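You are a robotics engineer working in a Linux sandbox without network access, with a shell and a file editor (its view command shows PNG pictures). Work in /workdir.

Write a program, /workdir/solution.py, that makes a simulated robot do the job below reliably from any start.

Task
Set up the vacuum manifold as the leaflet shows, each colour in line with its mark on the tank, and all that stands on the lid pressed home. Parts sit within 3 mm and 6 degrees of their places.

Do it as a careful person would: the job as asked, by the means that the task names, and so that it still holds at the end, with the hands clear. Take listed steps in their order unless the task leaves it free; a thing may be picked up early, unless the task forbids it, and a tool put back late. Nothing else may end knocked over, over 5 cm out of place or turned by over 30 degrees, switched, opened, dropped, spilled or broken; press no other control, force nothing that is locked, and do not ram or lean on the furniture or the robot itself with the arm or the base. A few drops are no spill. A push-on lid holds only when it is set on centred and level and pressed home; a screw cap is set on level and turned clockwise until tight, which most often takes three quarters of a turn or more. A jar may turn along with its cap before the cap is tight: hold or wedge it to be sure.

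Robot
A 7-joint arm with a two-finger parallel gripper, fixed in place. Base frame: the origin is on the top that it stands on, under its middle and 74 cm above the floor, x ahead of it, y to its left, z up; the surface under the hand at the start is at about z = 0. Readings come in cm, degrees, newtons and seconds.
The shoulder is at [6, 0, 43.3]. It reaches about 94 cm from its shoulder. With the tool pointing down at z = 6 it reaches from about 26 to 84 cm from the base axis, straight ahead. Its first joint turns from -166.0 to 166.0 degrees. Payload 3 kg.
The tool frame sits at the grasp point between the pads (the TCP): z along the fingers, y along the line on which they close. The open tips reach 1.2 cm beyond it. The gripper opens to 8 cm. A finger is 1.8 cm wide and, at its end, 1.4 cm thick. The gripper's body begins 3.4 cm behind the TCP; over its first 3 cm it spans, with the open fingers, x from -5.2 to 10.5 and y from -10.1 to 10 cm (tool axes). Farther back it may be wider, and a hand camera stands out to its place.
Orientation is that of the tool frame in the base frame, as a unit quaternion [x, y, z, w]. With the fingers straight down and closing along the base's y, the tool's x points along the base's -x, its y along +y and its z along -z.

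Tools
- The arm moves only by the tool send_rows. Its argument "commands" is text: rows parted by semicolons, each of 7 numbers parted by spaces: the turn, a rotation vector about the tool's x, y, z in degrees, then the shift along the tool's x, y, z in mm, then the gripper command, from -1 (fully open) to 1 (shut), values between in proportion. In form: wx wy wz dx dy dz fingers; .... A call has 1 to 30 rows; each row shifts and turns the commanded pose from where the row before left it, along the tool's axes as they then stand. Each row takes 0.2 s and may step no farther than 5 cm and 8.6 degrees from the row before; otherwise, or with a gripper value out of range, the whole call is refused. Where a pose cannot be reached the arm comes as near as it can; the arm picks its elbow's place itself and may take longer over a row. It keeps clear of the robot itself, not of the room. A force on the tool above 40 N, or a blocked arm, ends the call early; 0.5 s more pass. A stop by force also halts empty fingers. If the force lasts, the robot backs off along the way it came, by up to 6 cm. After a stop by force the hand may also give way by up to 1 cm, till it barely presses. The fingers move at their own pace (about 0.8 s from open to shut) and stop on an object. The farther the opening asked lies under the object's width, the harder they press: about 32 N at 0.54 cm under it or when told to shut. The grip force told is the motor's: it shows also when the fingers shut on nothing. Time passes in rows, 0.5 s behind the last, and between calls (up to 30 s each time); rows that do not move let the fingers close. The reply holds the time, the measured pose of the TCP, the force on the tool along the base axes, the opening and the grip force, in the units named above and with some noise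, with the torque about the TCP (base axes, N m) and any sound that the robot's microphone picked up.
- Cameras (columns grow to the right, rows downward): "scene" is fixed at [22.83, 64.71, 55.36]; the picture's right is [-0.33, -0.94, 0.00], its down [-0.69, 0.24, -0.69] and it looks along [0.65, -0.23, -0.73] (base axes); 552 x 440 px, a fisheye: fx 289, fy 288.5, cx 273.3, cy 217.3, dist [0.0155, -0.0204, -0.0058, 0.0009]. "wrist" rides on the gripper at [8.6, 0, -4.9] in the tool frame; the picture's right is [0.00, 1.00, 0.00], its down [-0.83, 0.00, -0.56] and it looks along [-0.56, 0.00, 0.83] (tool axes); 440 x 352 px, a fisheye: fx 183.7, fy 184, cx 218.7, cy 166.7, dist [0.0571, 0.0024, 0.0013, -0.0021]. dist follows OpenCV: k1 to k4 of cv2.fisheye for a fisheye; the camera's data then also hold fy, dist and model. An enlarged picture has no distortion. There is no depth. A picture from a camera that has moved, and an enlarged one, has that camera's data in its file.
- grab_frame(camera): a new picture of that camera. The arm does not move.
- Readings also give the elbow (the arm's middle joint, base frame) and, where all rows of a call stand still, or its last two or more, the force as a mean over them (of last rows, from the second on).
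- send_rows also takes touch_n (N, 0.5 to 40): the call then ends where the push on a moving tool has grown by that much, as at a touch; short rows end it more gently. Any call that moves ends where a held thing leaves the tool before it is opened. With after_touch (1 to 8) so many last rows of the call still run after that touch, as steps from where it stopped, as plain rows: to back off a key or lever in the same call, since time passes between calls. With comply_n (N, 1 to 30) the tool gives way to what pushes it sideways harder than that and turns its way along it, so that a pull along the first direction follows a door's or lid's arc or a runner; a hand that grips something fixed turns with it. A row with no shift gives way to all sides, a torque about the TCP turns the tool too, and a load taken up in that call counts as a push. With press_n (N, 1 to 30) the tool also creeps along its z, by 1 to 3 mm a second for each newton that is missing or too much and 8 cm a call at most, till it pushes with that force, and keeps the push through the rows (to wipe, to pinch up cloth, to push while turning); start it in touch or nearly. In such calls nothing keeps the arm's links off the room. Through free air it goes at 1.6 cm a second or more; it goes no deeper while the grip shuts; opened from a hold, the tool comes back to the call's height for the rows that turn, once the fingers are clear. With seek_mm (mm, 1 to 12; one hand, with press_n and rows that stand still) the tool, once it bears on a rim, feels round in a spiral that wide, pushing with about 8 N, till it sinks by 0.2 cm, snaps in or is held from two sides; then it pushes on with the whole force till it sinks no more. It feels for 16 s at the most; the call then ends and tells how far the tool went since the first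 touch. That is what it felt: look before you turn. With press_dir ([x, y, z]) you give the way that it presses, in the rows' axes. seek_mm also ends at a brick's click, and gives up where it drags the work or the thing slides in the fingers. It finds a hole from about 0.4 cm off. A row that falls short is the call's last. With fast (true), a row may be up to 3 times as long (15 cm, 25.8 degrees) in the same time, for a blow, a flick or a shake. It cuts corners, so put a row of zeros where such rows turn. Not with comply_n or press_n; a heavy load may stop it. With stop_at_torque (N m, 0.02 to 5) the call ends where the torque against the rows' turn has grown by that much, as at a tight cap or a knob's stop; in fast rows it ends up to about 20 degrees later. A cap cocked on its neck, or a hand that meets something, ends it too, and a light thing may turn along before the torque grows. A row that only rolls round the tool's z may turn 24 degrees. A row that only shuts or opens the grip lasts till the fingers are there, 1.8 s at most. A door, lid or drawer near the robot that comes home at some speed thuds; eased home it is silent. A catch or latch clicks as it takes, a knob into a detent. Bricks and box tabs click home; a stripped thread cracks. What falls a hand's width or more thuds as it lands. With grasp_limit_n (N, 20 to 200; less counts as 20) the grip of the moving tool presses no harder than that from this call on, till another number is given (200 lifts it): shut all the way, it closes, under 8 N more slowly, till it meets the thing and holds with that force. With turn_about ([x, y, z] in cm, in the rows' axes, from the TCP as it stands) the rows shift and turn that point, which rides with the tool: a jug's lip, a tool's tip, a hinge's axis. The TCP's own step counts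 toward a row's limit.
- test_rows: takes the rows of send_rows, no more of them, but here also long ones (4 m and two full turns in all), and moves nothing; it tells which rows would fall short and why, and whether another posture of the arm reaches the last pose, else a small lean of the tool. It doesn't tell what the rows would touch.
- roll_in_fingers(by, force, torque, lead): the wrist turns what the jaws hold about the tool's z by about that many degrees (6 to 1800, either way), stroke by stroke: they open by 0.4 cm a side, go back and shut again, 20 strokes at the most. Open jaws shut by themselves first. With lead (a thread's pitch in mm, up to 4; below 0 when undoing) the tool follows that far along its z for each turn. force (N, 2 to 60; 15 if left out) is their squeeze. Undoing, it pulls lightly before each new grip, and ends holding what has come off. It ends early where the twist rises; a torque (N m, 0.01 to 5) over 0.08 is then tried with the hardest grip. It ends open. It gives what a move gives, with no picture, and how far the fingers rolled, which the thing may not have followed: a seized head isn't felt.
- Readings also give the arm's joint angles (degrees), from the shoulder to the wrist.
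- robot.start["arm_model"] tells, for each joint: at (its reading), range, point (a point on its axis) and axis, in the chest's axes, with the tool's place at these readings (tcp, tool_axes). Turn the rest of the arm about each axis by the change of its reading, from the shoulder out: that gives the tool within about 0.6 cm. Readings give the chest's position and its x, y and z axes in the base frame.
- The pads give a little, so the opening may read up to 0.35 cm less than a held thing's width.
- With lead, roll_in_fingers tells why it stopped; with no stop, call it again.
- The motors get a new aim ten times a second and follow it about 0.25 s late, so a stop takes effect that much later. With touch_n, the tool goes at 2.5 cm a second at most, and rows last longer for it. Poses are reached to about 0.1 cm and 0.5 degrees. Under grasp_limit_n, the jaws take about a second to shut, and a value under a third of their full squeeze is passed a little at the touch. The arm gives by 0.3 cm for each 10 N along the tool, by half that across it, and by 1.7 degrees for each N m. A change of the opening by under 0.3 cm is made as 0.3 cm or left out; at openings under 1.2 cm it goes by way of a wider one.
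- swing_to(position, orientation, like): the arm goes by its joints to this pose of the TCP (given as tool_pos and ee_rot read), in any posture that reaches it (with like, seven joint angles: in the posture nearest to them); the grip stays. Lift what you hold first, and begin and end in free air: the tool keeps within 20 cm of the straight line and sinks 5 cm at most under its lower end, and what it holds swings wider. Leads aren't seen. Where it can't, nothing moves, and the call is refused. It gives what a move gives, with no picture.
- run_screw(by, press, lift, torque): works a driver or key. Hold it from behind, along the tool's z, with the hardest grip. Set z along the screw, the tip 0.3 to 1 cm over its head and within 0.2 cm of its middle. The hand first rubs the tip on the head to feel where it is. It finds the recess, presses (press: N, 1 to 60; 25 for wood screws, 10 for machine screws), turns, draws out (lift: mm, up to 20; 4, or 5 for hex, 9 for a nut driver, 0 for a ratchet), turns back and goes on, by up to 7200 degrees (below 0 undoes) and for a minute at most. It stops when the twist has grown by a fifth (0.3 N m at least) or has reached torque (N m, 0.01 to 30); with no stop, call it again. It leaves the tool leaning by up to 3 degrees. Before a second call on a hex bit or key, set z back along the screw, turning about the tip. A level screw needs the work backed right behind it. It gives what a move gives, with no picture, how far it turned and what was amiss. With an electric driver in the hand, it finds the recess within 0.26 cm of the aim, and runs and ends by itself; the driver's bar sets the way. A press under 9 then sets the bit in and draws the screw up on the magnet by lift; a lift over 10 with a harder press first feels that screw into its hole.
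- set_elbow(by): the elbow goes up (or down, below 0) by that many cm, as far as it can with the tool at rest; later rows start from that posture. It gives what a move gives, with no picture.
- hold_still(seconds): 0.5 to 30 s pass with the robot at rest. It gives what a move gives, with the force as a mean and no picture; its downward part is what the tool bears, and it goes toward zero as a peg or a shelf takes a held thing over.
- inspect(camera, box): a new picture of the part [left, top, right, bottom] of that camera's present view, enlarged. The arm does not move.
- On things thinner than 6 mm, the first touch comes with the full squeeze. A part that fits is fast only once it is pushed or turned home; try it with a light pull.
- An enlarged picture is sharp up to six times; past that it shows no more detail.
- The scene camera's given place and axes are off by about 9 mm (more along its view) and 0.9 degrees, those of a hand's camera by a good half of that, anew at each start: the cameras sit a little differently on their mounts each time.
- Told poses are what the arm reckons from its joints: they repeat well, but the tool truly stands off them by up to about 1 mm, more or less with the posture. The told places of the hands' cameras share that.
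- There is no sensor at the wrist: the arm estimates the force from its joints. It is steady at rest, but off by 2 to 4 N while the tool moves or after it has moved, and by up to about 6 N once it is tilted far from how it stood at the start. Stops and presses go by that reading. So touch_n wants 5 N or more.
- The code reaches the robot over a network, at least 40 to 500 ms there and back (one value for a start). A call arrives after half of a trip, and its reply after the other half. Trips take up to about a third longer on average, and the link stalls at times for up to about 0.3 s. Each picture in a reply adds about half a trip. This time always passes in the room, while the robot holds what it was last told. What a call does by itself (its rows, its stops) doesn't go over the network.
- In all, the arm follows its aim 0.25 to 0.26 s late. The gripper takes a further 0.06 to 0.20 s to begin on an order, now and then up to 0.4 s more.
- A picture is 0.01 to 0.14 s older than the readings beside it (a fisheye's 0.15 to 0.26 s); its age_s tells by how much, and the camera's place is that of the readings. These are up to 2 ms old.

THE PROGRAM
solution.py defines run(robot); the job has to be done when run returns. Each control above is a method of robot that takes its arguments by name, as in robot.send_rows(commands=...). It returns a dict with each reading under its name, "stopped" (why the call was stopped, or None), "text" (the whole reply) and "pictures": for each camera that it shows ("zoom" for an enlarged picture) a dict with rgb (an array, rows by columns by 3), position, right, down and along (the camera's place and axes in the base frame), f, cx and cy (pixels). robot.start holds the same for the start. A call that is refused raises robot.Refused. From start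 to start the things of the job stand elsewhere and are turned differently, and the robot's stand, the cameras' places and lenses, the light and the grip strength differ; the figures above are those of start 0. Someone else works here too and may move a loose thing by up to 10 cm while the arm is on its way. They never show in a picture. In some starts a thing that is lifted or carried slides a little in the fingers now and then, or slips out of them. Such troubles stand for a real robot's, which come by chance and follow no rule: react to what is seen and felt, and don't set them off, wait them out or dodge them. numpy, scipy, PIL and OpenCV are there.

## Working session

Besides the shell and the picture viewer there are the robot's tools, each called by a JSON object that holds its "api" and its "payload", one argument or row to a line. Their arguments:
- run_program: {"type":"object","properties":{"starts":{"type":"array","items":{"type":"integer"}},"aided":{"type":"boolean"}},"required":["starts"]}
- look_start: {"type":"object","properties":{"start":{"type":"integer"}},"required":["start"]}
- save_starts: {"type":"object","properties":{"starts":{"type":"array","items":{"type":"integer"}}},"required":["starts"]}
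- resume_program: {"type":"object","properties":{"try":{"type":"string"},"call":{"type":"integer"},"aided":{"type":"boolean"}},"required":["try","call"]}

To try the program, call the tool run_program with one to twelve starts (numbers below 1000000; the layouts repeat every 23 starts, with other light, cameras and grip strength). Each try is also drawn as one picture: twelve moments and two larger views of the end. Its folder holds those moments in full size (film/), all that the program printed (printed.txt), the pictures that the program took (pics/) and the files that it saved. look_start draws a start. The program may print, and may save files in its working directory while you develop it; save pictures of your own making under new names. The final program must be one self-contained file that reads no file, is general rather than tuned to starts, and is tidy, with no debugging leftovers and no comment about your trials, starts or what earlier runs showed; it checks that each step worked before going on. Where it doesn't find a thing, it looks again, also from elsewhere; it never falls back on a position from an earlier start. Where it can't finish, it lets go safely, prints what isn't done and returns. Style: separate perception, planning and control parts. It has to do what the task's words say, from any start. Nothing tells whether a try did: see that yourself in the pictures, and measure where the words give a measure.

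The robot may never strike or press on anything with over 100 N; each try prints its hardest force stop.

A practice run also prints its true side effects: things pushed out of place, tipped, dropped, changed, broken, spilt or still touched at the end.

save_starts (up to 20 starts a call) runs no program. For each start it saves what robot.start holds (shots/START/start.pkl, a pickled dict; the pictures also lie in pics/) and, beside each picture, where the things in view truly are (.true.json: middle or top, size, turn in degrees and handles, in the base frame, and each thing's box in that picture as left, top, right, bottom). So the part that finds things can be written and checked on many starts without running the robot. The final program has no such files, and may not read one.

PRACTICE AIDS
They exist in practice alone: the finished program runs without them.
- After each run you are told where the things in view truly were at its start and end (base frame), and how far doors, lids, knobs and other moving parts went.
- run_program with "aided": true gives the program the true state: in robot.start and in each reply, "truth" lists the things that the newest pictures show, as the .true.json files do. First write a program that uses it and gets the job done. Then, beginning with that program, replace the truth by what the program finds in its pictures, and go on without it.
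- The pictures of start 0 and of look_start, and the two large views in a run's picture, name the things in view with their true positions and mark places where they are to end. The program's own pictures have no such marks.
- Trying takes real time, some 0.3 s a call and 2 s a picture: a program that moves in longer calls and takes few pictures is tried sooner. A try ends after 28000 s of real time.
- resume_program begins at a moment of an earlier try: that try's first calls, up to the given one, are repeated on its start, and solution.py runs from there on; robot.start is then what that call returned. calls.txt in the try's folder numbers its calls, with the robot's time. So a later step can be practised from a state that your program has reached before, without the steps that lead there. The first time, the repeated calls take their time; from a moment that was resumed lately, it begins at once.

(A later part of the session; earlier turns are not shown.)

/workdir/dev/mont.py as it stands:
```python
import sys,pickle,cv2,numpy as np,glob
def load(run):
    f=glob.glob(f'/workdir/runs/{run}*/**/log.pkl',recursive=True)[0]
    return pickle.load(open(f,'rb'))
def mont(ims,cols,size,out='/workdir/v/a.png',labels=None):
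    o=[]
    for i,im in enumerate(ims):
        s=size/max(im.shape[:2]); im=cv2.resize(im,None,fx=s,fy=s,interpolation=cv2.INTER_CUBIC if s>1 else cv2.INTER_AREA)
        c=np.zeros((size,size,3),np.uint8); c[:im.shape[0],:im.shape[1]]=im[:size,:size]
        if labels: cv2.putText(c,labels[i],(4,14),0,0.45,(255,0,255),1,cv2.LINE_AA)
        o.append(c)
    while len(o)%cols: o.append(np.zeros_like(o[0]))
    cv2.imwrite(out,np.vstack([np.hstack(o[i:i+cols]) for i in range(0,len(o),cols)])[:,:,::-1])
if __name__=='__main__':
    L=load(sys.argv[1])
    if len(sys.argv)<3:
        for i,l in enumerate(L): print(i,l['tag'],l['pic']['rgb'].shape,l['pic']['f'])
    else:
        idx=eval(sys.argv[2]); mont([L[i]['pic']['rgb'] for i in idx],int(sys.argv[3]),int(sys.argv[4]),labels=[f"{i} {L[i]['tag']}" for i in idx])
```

```bash
cd /workdir; for r in runs/009* runs/010*; do echo $r; cut -c1-330 $r/printed.txt; done
```

```text
runs/009_start1
[4 4]    fit candidates tank sup 0.89 n 136 [-0.01  0.04  0.53 -0.    0.   -0.05]
[10 17] calibrate True [ 0.18 -0.5   1.06 -0.24 -0.17  0.45] [ 35.98 -41.3    0.  ] 132.34545287096213
[10 17]    fit calibrate  sup 0.93 n 136 [-0.    0.    0.01 -0.   -0.   -0.01]
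[10 17]    fit calibrate  sup 0.91 n 136 [ 0.01 -0.02  0.03  0.    0.    0.02]
[10 17]    fit calibrate  sup 0.87 n 128 [ 0.01  0.02  0.02 -0.    0.   -0.01]
[13 21]    fit candidates lid sup 0.79 n 150 [-0.12 -0.09 -0.01 -0.   -0.   -0.01]
[16 24]    fit candidates carrier sup 0.90 n 194 [-0.14 -0.13  0.03 -0.   -0.    0.09]
[19 27]    fit candidates tray sup 0.83 n 53 [-0.15 -0.09  0.17  0.   -0.    0.11]
[19 27]    fit read_tray  sup 0.90 n 454 [ 0.02 -0.02  0.12 -0.    0.    0.04]
[20 27]    fit candidates tray sup 0.78 n 39 [-0.18 -0.24  0.01 -0.    0.    0.19]
[20 27]    fit read_tray  sup 0.88 n 427 [ 0.03  0.03  0.06 -0.    0.   -0.02]
[20 27] GRASP carrier [ 81.4  -50.47   6.26  -2.36  12.  ] ways 12 11
[22 33]    fit locate carrier sup 0.90 n 176 [ 0.1  -0.04  0.06 -0.   -0.   -0.05]
[24 38]    gripped d [-0.01  0.02 -0.01] F [0.5 1.  2.3] op 1.37
[27 45]    fit locate tank sup 0.82 n 127 [ 0.05  0.02  0.02  0.   -0.    0.03]
[29 47]    fit locate_held carrier sup 0.80 n 113 [-0.03 -0.01 -0.02  0.12  0.3   0.03]
[29 47]    slide 0.05
[30 49]    aligned d [-0.   -0.06  0.05] F [ 0.9 -1.9 -2.7] op 1.37
[31 53]       ~ send_rows ['stopped in row 18: TOUCH'] [35.94, -41.23, 7.53] 
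[31 53]    inserted d [0.04 0.   0.08] F [ 1.7  0.1 -2.1] op 1.37
[32 54]    opened d [0. 0. 0.] F [2.3 0.7 0.5] op 1.86
[34 56]    fit locate tank sup 0.59 n 223 [-0.05 -0.03  0.09 -0.   -0.   -0.43]
[34 56]    fit offset carrier sup 0.87 n 178 [ 0.02 -0.    0.03  0.04 -0.13  0.01]
[34 56]    offset [ 0.02 -0.    0.03  0.04 -0.13  0.01]
[34 56] GRASP red vial [ 63.29 -40.18   6.26  20.3    0.  ] ways 12 11
[36 63]    fit locate vial tray sup 0.81 n 362 [ 0.07 -0.01  0.13 -0.    0.   -0.02]
[38 68]    gripped d [0.   0.06 0.02] F [1.1 0.2 0.2] op 1.44
[39 70]       ~ send_rows [] [54.22, -40.75, 27.11] [-59.9, 26.7, 21.1, 108.6, -12.4, 46.8, 28.1]
[41 73]    fit locate carrier sup 0.92 n 146 [-0.07 -0.08  0.04 -0.    0.   -0.07]
[43 75]    fit locate carrier sup 0.69 n 87 [ 0.05  0.09  0.07 -0.   -0.    0.05]
[44 75]    fit locate_held red vial sup 0.36 n 23 [-0.01 -0.03 -0.08  0.09  0.1   0.04]
[44 75]    slide 0.09
[45 77]    aligned d [-0.02 -0.    0.01] F [ 1.9  0.5 -0.1] op 1.44
[46 80]       ~ send_rows ['stopped in row 9: TOUCH'] [40.53, -46.35, 7.55] 
[46 80]    inserted d [-0.02 -0.02  0.06] F [ 1.9 -0.3  1.1] op 1.44
[47 81]    opened d [0. 0. 0.] F [2.6 0.9 0. ] op 2.15
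[49 83]    fit locate carrier sup 0.66 n 112 [-0.01 -0.03  0.05 -0.    0.   -0.14]
[49 83]    fit offset red vial sup 0.72 n 39 [ 0.01  0.06  0.03 -0.24 -0.71  0.  ]
[49 83]    offset [ 0.01  0.06  0.03 -0.24 -0.71  0.  ]
[49 83] GRASP green vial [ 58.56 -38.44   6.33  22.06   0.  ] ways 12 11
[51 89]    fit locate vial tray sup 0.76 n 253 [-0.04  0.03  0.13 -0.   -0.   -0.02]
[53 95]    gripped d [-0.05 -0.04  0.02] F [ 2.7 -0.6 -0.6] op 1.44
[54 97]       ~ send_rows [] [51.99, -36.49, 26.97] [-60.1, 20.4, 22.3, 118.5, -11.0, 43.5, 29.4]
[56 100]    fit locate carrier sup 0.80 n 197 [-0.04  0.    0.05 -0.    0.    0.02]
[58 102]    fit locate carrier sup 0.70 n 164 [ 0.05  0.06  0.07 -0.    0.   -0.18]
[59 102]    fit locate_held green vial sup 0.40 n 22 [ 0.01 -0.04 -0.05 -0.16  0.14 -0.  ]
[59 102]    slide 0.06
[60 104]    aligned d [0.05 0.03 0.06] F [ 2.8 -0.3 -0.8] op 1.44
[61 107]       ~ send_rows ['stopped in row 9: TOUCH'] [33.48, -38.71, 7.53] 
[61 107]    inserted d [-0.07 -0.05  0.04] F [ 0.6 -0.4  1.6] op 1.44
[62 108]    opened d [0. 0. 0.] F [0.6 0.3 0.1] op 2.15
[64 110]    fit locate carrier sup 0.64 n 184 [ 0.03 -0.03  0.06 -0.    0.    0.17]
[64 110]    fit offset green vial sup 0.60 n 35 [ 0.03  0.04 -0.06 -0.43 -0.67  0.  ]
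[64 110]    offset [ 0.03  0.04 -0.06 -0.43 -0.67  0.  ]
[65 112] wall 253.83125925064087 1798293242.000197
[65 112] END tank [ 35.97 -41.3    0.06] 131.8
[65 112] END lid [  8.73 -24.05   0.  ] 139.1
[65 112] END cartridge tray [ 39.23 -22.15   0.12] 124.3
[65 112] END vial tray [ 57.94 -41.63   0.13] 119.5
[65 112] cpu 9
runs/009_start8
[4 3]    fit candidates tank sup 0.90 n 136 [ 0.    0.67  0.83 -0.   -0.   -0.04]
[5 8]       ~ send_rows [] [23.53, -52.48, 26.97] [-56.3, 14.6, -15.3, 126.2, 6.1, 39.9, -29.6]
[7 11]       ~ send_rows [] [25.84, -47.89, 26.97] [-43.7, 9.9, -23.5, 133.6, 6.2, 37.2, 44.3]
[10 16] calibrate True [-0.09  0.05  1.23  0.16  0.65  0.04] [ 23.95 -52.15  -0.  ] -45.99642309677424
[10 16]    fit calibrate  sup 0.93 n 136 [ 0.   -0.    0.02 -0.   -0.   -0.01]
[10 16]    fit calibrate  sup 0.91 n 136 [-0.01  0.02  0.04  0.    0.    0.07]
[10 16]    fit calibrate  sup 0.87 n 133 [-0.01 -0.02  0.03 -0.   -0.   -0.07]
[11 20]       ~ send_rows [] [23.97, -52.1, 39.99] [-54.8, 14.9, -17.9, 101.7, 4.0, 84.1, -3.3]
[13 20]    fit candidates lid sup 0.78 n 204 [-0.19 -0.04  0.04  0.   -0.   -0.06]
[14 23]       ~ send_rows [] [23.92, -52.14, 39.97] [-54.7, 14.9, -18.0, 101.8, 3.8, 83.9, -2.9]
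[16 23]    fit candidates carrier sup 0.92 n 179 [-0.1  -0.09  0.1  -0.   -0.    0.09]
[17 26]       ~ send_rows [] [23.94, -52.15, 40.07] [-54.7, 14.9, -18.0, 101.7, 3.8, 84.0, -2.9]
[19 26]    fit candidates tray sup 0.75 n 23 [-0.04 -0.14  0.    0.    0.   -0.28]
[19 26]    fit read_tray  sup 0.92 n 379 [-0.05  0.05  0.06 -0.    0.    0.11]
[20 26]    fit candidates tray sup 0.72 n 36 [-0.24 -0.25  0.01 -0.    0.    0.06]
[20 26]    fit read_tray  sup 0.87 n 424 [ 0.08  0.1   0.14 -0.    0.   -0.06]
[20 26] GRASP lid [ 29.52 -93.77   3.3  -69.46  -0.  ] ways 14 14
[21 33]       ~ send_rows [] [4.13, -29.47, 9.69] [-103.2, 23.8, 20.7, 164.0, 51.3, -10.3, -110.7]
[22 33]    fit locate lid sup 0.84 n 199 [ 0.01 -0.11  0.    0.   -0.    0.03]
[23 37]       ~ send_rows [] [4.13, -29.42, 3.27] [-111.9, 42.5, 24.4, 157.8, 43.7, -23.6, -110.4]
[24 38]       ~ send_rows [] [4.15, -29.42, 3.28] [-112.0, 42.5, 24.5, 157.8, 43.6, -23.6, -110.4]
[24 38]    gripped d [ 0.02 -0.05 -0.02] F [-1.7  0.8  0.6] op 2.57
[25 42]       ~ send_rows [] [4.13, -30.69, 26.99] [-64.2, -29.0, -36.9, 170.7, -29.7, 37.0, -48.7]
[26 46]       ~ send_rows [] [35.57, -41.15, 20.88] [-30.7, 17.0, -22.3, 135.9, 13.5, 29.0, -33.0]
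[27 46]    fit locate tank sup 0.80 n 129 [-0.08  0.05  0.05  0.    0.   -0.03]
[28 48]       ~ send_rows [] [23.99, -52.27, 13.48] [-50.2, 33.2, -18.6, 124.4, 23.7, 25.2, -56.3]
[29 48]    fit locate_held lid sup 0.53 n 116 [-0.01  0.    0.06 -0.07  0.31 -0.13]
[29 48]    slide 0.13
[30 50]       ~ send_rows [] [23.95, -52.2, 12.47] [-51.4, 34.5, -17.3, 123.9, 24.6, 24.6, -57.6]
[30 50]    aligned d [-0.05  0.06 -0.02] F [-0.7  0.6 -1.2] op 2.57
[31 52]       ~ send_rows ['stopped in row 6: TOUCH'] [24.03, -52.31, 11.27] [-52.0, 36.3, -16.4, 123.0, 25.4, 23.6, -57.7]
[31 52]    inserted d [ 0.03 -0.05 -0.12] F [-2.7  0.2 -1. ] op 2.57
[32 53]       ~ send_rows [] [24.02, -52.33, 11.26] [-52.1, 36.3, -16.4, 123.0, 25.4, 23.5, -57.7]
[32 53]    pressed 12 d [ 0.02 -0.07 -0.13] F [-4.1  4.7  8.8] op 2.57
[33 55]       ~ send_rows [] [24.02, -52.34, 11.26] [-52.2, 36.3, -16.3, 123.0, 25.5, 23.4, -57.8]
[33 55]    pressed 22 d [ 0.02 -0.08 -0.13] F [-5.7 10.  21.2] op 2.57
[34 57]       ~ send_rows [] [24.02, -52.35, 11.25] [-52.4, 36.3, -16.1, 123.0, 25.7, 23.2, -58.1]
[34 57]    pressed 30 d [ 0.02 -0.09 -0.14] F [-6.8 13.6 28.2] op 2.57
[35 58]       ~ send_rows [] [24.02, -52.36, 11.28] [-52.2, 36.3, -16.3, 122.9, 25.4, 23.6, -57.7]
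[35 58]    pressed 2 d [ 0.02 -0.1  -0.11] F [-3.8 -0.1 -1.5] op 2.57
[36 60]       ~ send_rows [] [24.04, -52.36, 11.29] [-52.2, 36.3, -16.3, 122.9, 25.4, 23.6, -57.7]
[36 60]    opened d [0. 0. 0.] F [-2.5  0.   0.5] op 2.99
[37 61]       ~ send_rows [] [24.01, -52.29, 18.26] [-48.1, 26.7, -21.7, 125.9, 19.9, 30.2, -53.7]
[38 61]    fit locate tank sup 0.71 n 200 [-0.08  0.01 -0.02  0.    0.   -0.01]
[38 61]    fit offset lid sup 0.70 n 203 [-0.01  0.01 -0.02  0.42  0.17 -0.04]
[38 61]    offset [-0.01  0.01 -0.02  0.42  0.17 -0.04]
[38 61] GRASP gauge [  23.83  -58.88    3.96 -128.58    4.  ] ways 18 17
[40 69]    fit locate cartridge tray sup 0.80 n 234 [-0.1  -0.05  0.08  0.    0.   -0.12]
[41 74]       ~ send_rows [] [18.47, -20.48, 4.0] [12.0, 48.9, -40.0, 157.5, 116.7, 37.6, -208.7]
[42 76]       ~ send_rows [] [18.47, -20.48, 4.0] [12.0, 48.9, -40.0, 157.5, 116.7, 37.6, -208.7]
[42 76]    gripped d [ 0.04 -0.04  0.02] F [-0.3 -0.9  1.2] op 3.87
[43 79]       ~ send_rows [] [21.55, -25.48, 27.13] [68.6, 45.2, -117.2, 167.6, 54.0, 55.4, -175.1]
[44 82]       ~ send_rows [] [23.92, -52.2, 27.07] [-8.4, 34.9, -66.7, 121.4, 42.7, 55.5, -174.2]
[45 82]    fit locate lid sup 0.78 n 211 [-0.02 -0.01 -0.04  0.    0.    0.  ]
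[46 84]       ~ send_rows [] [24.05, -52.33, 16.24] [-19.0, 45.4, -52.5, 119.2, 54.5, 48.0, -180.8]
[47 84]    fit locate lid sup 0.76 n 187 [-0.02  0.01  0.    0.    0.    0.02]
[48 84]    fit locate_held gauge sup 0.68 n 38 [ 0.06 -0.01 -0.03 -0.3  -1.11  0.22]
[48 84]    slide 0.07
[49 85]       ~ send_rows [] [24.06, -52.35, 15.52] [-19.7, 46.1, -51.5, 118.9, 55.2, 47.5, -181.1]
[49 85]    aligned d [0.01 0.01 0.  ] F [-2.   0.   0.3] op 3.87
[50 87]       ~ send_rows ['stopped in row 8: TOUCH'] [24.05, -52.42, 14.14] [-21.2, 47.4, -49.7, 118.2, 56.3, 46.4, -181.8]
[50 87]    inserted d [ 0.   -0.06  0.22] F [-2.1  0.5  2.4] op 3.87
[51 89]       ~ send_rows [] [24.05, -52.44, 14.12] [-21.4, 47.4, -49.5, 118.1, 56.2, 46.4, -181.8]
[51 89]    pressed 12 d [ 0.   -0.08  0.2 ] F [-2.7  4.7 12.9] op 3.87
[52 90]       ~ send_rows ['heard: snap'] [24.02, -52.42, 13.98] [-21.5, 47.4, -49.3, 118.2, 56.4, 46.0, -181.9]
[52 90]    pressed 22 d [-0.03 -0.06  0.06] F [-3.7  7.6 17.7] op 3.87
[53 92]       ~ send_rows [] [24.04, -52.45, 13.93] [-21.7, 47.4, -49.1, 118.2, 56.6, 45.8, -181.8]
[53 92]    pressed 30 d [-0.01 -0.09  0.01] F [-4.3 10.3 28.3] op 3.87
[54 94]       ~ send_rows [] [24.04, -52.4, 13.94] [-21.7, 47.1, -49.0, 118.4, 56.5, 45.6, -181.6]
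[54 94]    pressed 2 d [-0.01 -0.04  0.02] F [-2.7  0.7 -0.1] op 3.87
[55 95]       ~ send_rows [] [24.05, -52.4, 13.94] [-21.7, 47.1, -48.9, 118.4, 56.4, 45.6, -181.6]
[55 95]    opened d [0. 0. 0.] F [-2.6  0.6  2.3] op 4.47
[56 97]       ~ send_rows [] [24.06, -52.43, 20.97] [-15.6, 39.9, -57.4, 120.7, 48.8, 50.4, -177.3]
[57 97]    fit locate lid sup 0.79 n 231 [ 0.02  0.03  0.   -0.   -0.   -0.15]
[57 97]    fit offset gauge sup 0.92 n 48 [-0.05  0.04  0.12 -0.77 -0.04 -0.  ]
[57 97]    offset [-0.05  0.04  0.12 -0.77 -0.04 -0.  ]
[57 97] GRASP stopper [ 37.33 -55.71   3.38 -50.28   0.  ] ways 13 13
[58 104]       ~ send_rows [] [26.98, -30.83, 9.71] [19.3, 49.8, -56.1, 147.3, 90.4, 39.4, -110.0]
[59 104]    fit locate cartridge tray sup 0.87 n 230 [-0.    0.07  0.08  0.   -0.    0.  ]
[60 108]       ~ send_rows [] [27.03, -30.86, 3.29] [12.1, 58.6, -46.2, 140.7, 102.0, 39.0, -116.3]
[61 109]       ~ send_rows [] [27.04, -30.86, 3.29] [12.1, 58.6, -46.2, 140.7, 102.1, 39.0, -116.3]
[61 109]    gripped d [ 0.06  0.03 -0.09] F [-1.1 -1.4  2.4] op 1.2
[62 112]       ~ send_rows [] [26.92, -30.93, 27.06] [53.1, 44.0, -101.7, 155.7, 58.1, 53.4, -91.1]
[63 115]       ~ send_rows [] [30.81, -59.65, 26.97] [-11.6, 56.6, -70.1, 100.8, 58.3, 67.7, -53.6]
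[64 115]    fit locate lid sup 0.49 n 115 [ 0.07  0.01 -0.05  0.   -0.   -0.33]
[65 117]       ~ send_rows [] [30.94, -59.73, 14.02] [-17.1, 66.4, -59.3, 99.0, 68.0, 57.8, -56.8]
[66 117]    fit locate lid sup 0.51 n 102 [-0.02  0.05  0.01 -0.    0.    0.4 ]
[67 117]    fit locate_held stopper sup 0.56 n 27 [-0.01 -0.01 -0.12  0.01  0.13 -0.01]
[67 117]    slide 0.11
[68 118]       ~ send_rows [] [30.92, -59.57, 13.45] [-17.2, 66.7, -58.8, 98.9, 68.0, 57.5, -57.1]
[68 118]    aligned d [-0.01  0.03  0.02] F [-2.1 -0.2  1.8] op 1.2
[69 121]       ~ send_rows ['stopped in row 7: TOUCH'] [30.94, -59.64, 12.13] [-18.5, 67.5, -57.3, 97.9, 68.5, 56.9, -57.3]
[69 121]    inserted d [ 0.01 -0.04  0.  ] F [-0.5  0.5  1.6] op 1.2
[70 122]       ~ send_rows [] [30.93, -59.65, 12.11] [-18.6, 67.5, -57.2, 97.8, 68.5, 56.8, -57.3]
[70 122]    pressed 12 d [ 0.   -0.05 -0.02] F [-1.6  4.8 12.1] op 1.2
[71 124]       ~ send_rows ['heard: snap'] [30.96, -59.67, 12.03] [-18.7, 67.5, -57.0, 97.8, 68.6, 56.6, -57.3]
[71 124]    pressed 22 d [ 0.03 -0.07 -0.1 ] F [-3.  10.1 21. ] op 1.2
[72 126]       ~ send_rows [] [30.99, -59.72, 11.84] [-18.9, 67.6, -56.7, 97.7, 68.7, 56.3, -57.4]
[72 126]    pressed 30 d [ 0.06 -0.12 -0.29] F [-4.5 12.6 30.9] op 1.2
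[73 127]       ~ send_rows [] [30.89, -59.62, 11.83] [-18.8, 67.3, -56.7, 97.9, 68.4, 56.2, -57.3]
[73 127]    pressed 2 d [-0.04 -0.02 -0.3 ] F [-1.1  0.8  2.3] op 1.2
[74 128]       ~ send_rows [] [30.88, -59.62, 11.82] [-18.9, 67.3, -56.7, 97.9, 68.4, 56.2, -57.3]
[74 128]    opened d [0. 0. 0.] F [-1.4  1.8  1.8] op 1.79
[75 130]       ~ send_rows [] [30.93, -59.58, 18.82] [-15.3, 61.5, -62.4, 100.8, 63.6, 60.6, -55.9]
[76 130]    fit locate lid sup 0.48 n 139 [ 0.13  0.04  0.01  0.    0.   -0.07]
[76 130]    fit offset stopper sup 0.93 n 46 [-0.01 -0.02 -0.02 -0.1  -0.14  0.  ]
[76 130]    offset [-0.01 -0.02 -0.02 -0.1  -0.14  0.  ]
[76 130] GRASP red tap [ 69.94 -45.87   4.79  14.43   0.  ] ways 13 12
[77 137]       ~ send_rows [] [54.66, -50.21, 10.94] [-4.5, 74.2, -56.9, 82.7, 67.2, 61.0, -15.9]
[78 137]    fit locate vial tray sup 0.82 n 329 [-0.11  0.13  0.11  0.   -0.   -0.01]
[79 140]       ~ send_rows [] [54.68, -50.37, 4.8] [-8.2, 79.7, -52.4, 77.4, 68.5, 57.0, -15.7]
[80 142]       ~ send_rows [] [54.69, -50.36, 4.82] [-8.2, 79.7, -52.4, 77.4, 68.5, 56.9, -15.7]
[80 142]    gripped d [0.06 0.   0.06] F [-1.7 -1.   0.2] op 1.22
[81 144]       ~ send_rows [] [54.55, -50.38, 26.87] [0.4, 61.4, -66.7, 86.2, 58.2, 71.7, -14.0]
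[82 147]       ~ send_rows [] [28.48, -57.18, 26.85] [-7.8, 53.2, -71.5, 108.6, 57.4, 64.3, -56.3]
[83 147]    fit locate lid sup 0.56 n 205 [-0.01  0.   -0.02  0.    0.    0.01]
[84 149]       ~ send_rows [] [28.57, -57.22, 15.63] [-14.4, 61.0, -60.0, 106.8, 66.0, 56.1, -60.6]
[85 149]    fit locate lid sup 0.48 n 111 [-0.03 -0.01  0.04  0.   -0.    0.06]
[86 149]    fit locate_held red tap sup 0.60 n 40 [ 0.   -0.03 -0.08  0.17  0.66 -0.02]
[86 149]    slide 0.09
[87 151]       ~ send_rows [] [28.61, -57.2, 14.94] [-14.5, 61.7, -59.5, 106.7, 66.5, 55.2, -59.8]
[87 151]    aligned d [ 0.    0.03 -0.01] F [-1.2 -0.1  0.1] op 1.22
[88 152]       ~ send_rows ['stopped in row 5: TOUCH'] [28.58, -57.29, 14.22] [-15.5, 62.2, -58.6, 105.8, 66.3, 55.5, -60.1]
[88 152]    inserted d [-0.03 -0.06  0.57] F [-1.7  1.6  1.7] op 1.22
[89 154]       ~ send_rows [] [28.62, -57.28, 13.72] [-15.9, 62.6, -58.0, 105.5, 66.6, 55.2, -60.2]
[89 154]    pressed 12 d [ 0.01 -0.05  0.07] F [-1.   1.9 11.4] op 1.22
[90 156]       ~ send_rows ['heard: snap'] [28.64, -57.29, 13.6] [-16.1, 62.5, -57.7, 105.5, 66.8, 55.0, -60.4]
[90 156]    pressed 22 d [ 0.03 -0.06 -0.05] F [ 0.   5.7 20.8] op 1.22
[91 157]       ~ send_rows [] [28.64, -57.32, 13.6] [-16.2, 62.5, -57.7, 105.4, 66.6, 55.1, -60.3]
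[91 157]    pressed 30 d [ 0.03 -0.09 -0.05] F [-1.2 13.  30.6] op 1.22
[92 159]       ~ send_rows [] [28.63, -57.28, 13.61] [-16.1, 62.3, -57.6, 105.6, 66.5, 54.7, -60.2]
[92 159]    pressed 2 d [ 0.02 -0.05 -0.04] F [-1.5  0.7  1.4] op 1.22
[93 160]       ~ send_rows [] [28.64, -57.27, 13.6] [-16.1, 62.3, -57.6, 105.6, 66.5, 54.7, -60.2]
[93 160]    opened d [0. 0. 0.] F [-1.9 -0.2  1.2] op 1.82
[94 162]       ~ send_rows [] [28.58, -57.32, 20.56] [-12.2, 56.6, -64.2, 107.8, 60.9, 59.3, -58.3]
[95 162]    fit locate lid sup 0.39 n 200 [ 0.06  0.02 -0.02 -0.   -0.   -0.03]
the lid is not where it was
[96 164]       ~ send_rows [] [23.86, -52.2, 40.05] [-7.7, 48.2, -84.0, 99.0, 39.2, 96.9, -28.6]
[98 164]    fit candidates lid sup 0.66 n 194 [-0.13 -0.11 -0.04 -0.    0.    0.7 ]
[98 164] GRASP red tap [ 61.5  -68.43  13.55 -22.4    0.  ] ways 8 8
[99 171]       ~ send_rows [] [28.68, -57.16, 19.61] [-12.5, 56.7, -62.9, 108.3, 61.9, 57.8, -58.5]
[100 171]    fit locate tank sup 0.39 n 195 [ 0.03  0.06 -0.01 -0.   -0.   -0.06]
the tank is not where it was
[101 174]       ~ send_rows [] [23.93, -52.3, 40.09] [-8.4, 47.5, -83.0, 98.3, 38.4, 97.0, -28.8]
[103 174]    fit candidates lid sup 0.65 n 192 [-0.15 -0.04 -0.01 -0.    0.    0.06]
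Not done: the red tap could not be put in its place
[103 174] wall 409.87260007858276 1798293240.553476
[103 174] END tank [ 23.9  -52.32  -0.  ] 134.0
[103 174] END carrier [ 46.77 -66.85   0.  ] 117.4
[103 174] END cartridge tray [ 20.08 -26.86   0.08] 129.6
[103 174] END vial tray [ 51.01 -49.55   0.11] 119.7
[103 174] cpu 19
runs/010*cut: 'runs/010*/printed.txt': No such file or directory
```

```bash
cd /workdir; sed -i "s#f=glob.glob(f'/workdir/runs/{run}\*/\*\*/log.pkl',recursive=True)\[0\]#f=glob.glob(f'/workdir/runs/{run}' + ('' if '_' in run else '*') + '/log.pkl')[0]#" dev/mont.py; python3 dev/view.py 009_start8; python3 dev/view.py 009_start8 "[12,14,15,18,19,20,22,24,25,26,27,31,32,33,34,35]" 4 480
```

```text
0 4 candidates tank 0.90 | 1 10 calibrate  0.93 | 2 10 calibrate  0.91 | 3 10 calibrate  0.87 | 4 13 candidates lid 0.78 | 5 16 candidates carrier 0.92 | 6 19 candidates tray 0.75 | 7 19 read_tray  0.92 | 8 20 candidates tray 0.72 | 9 20 read_tray  0.87 | 10 22 locate lid 0.84 | 11 27 locate tank 0.80 | 12 29 locate_held lid 0.53 | 13 38 locate tank 0.71 | 14 38 offset lid 0.70 | 15 40 locate cartridge tray 0.80 | 16 45 locate lid 0.78 | 17 47 locate lid 0.76 | 18 48 locate_held gauge 0.68 | 19 57 locate lid 0.79 | 20 57 offset gauge 0.92 | 21 59 locate cartridge tray 0.87 | 22 64 locate lid 0.49 | 23 66 locate lid 0.51 | 24 67 locate_held stopper 0.56 | 25 76 locate lid 0.48 | 26 76 offset stopper 0.93 | 27 78 locate vial tray 0.82 | 28 83 locate lid 0.56 | 29 85 locate lid 0.48 | 30 86 locate_held red tap 0.60 | 31 95 locate lid 0.39 | 32 98 candidates lid 0.66 | 33 100 locate tank 0.39 | 34 103 candidates lid 0.65 | Traceback (most recent call last):
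  File "/workdir/dev/view.py", line 23, in <module>
    ims=[draw(*unpack(L[i]),L[i]['pose'],L[i]['pose0']) for i in idx]
                      ~^^^
IndexError: list index out of range
```

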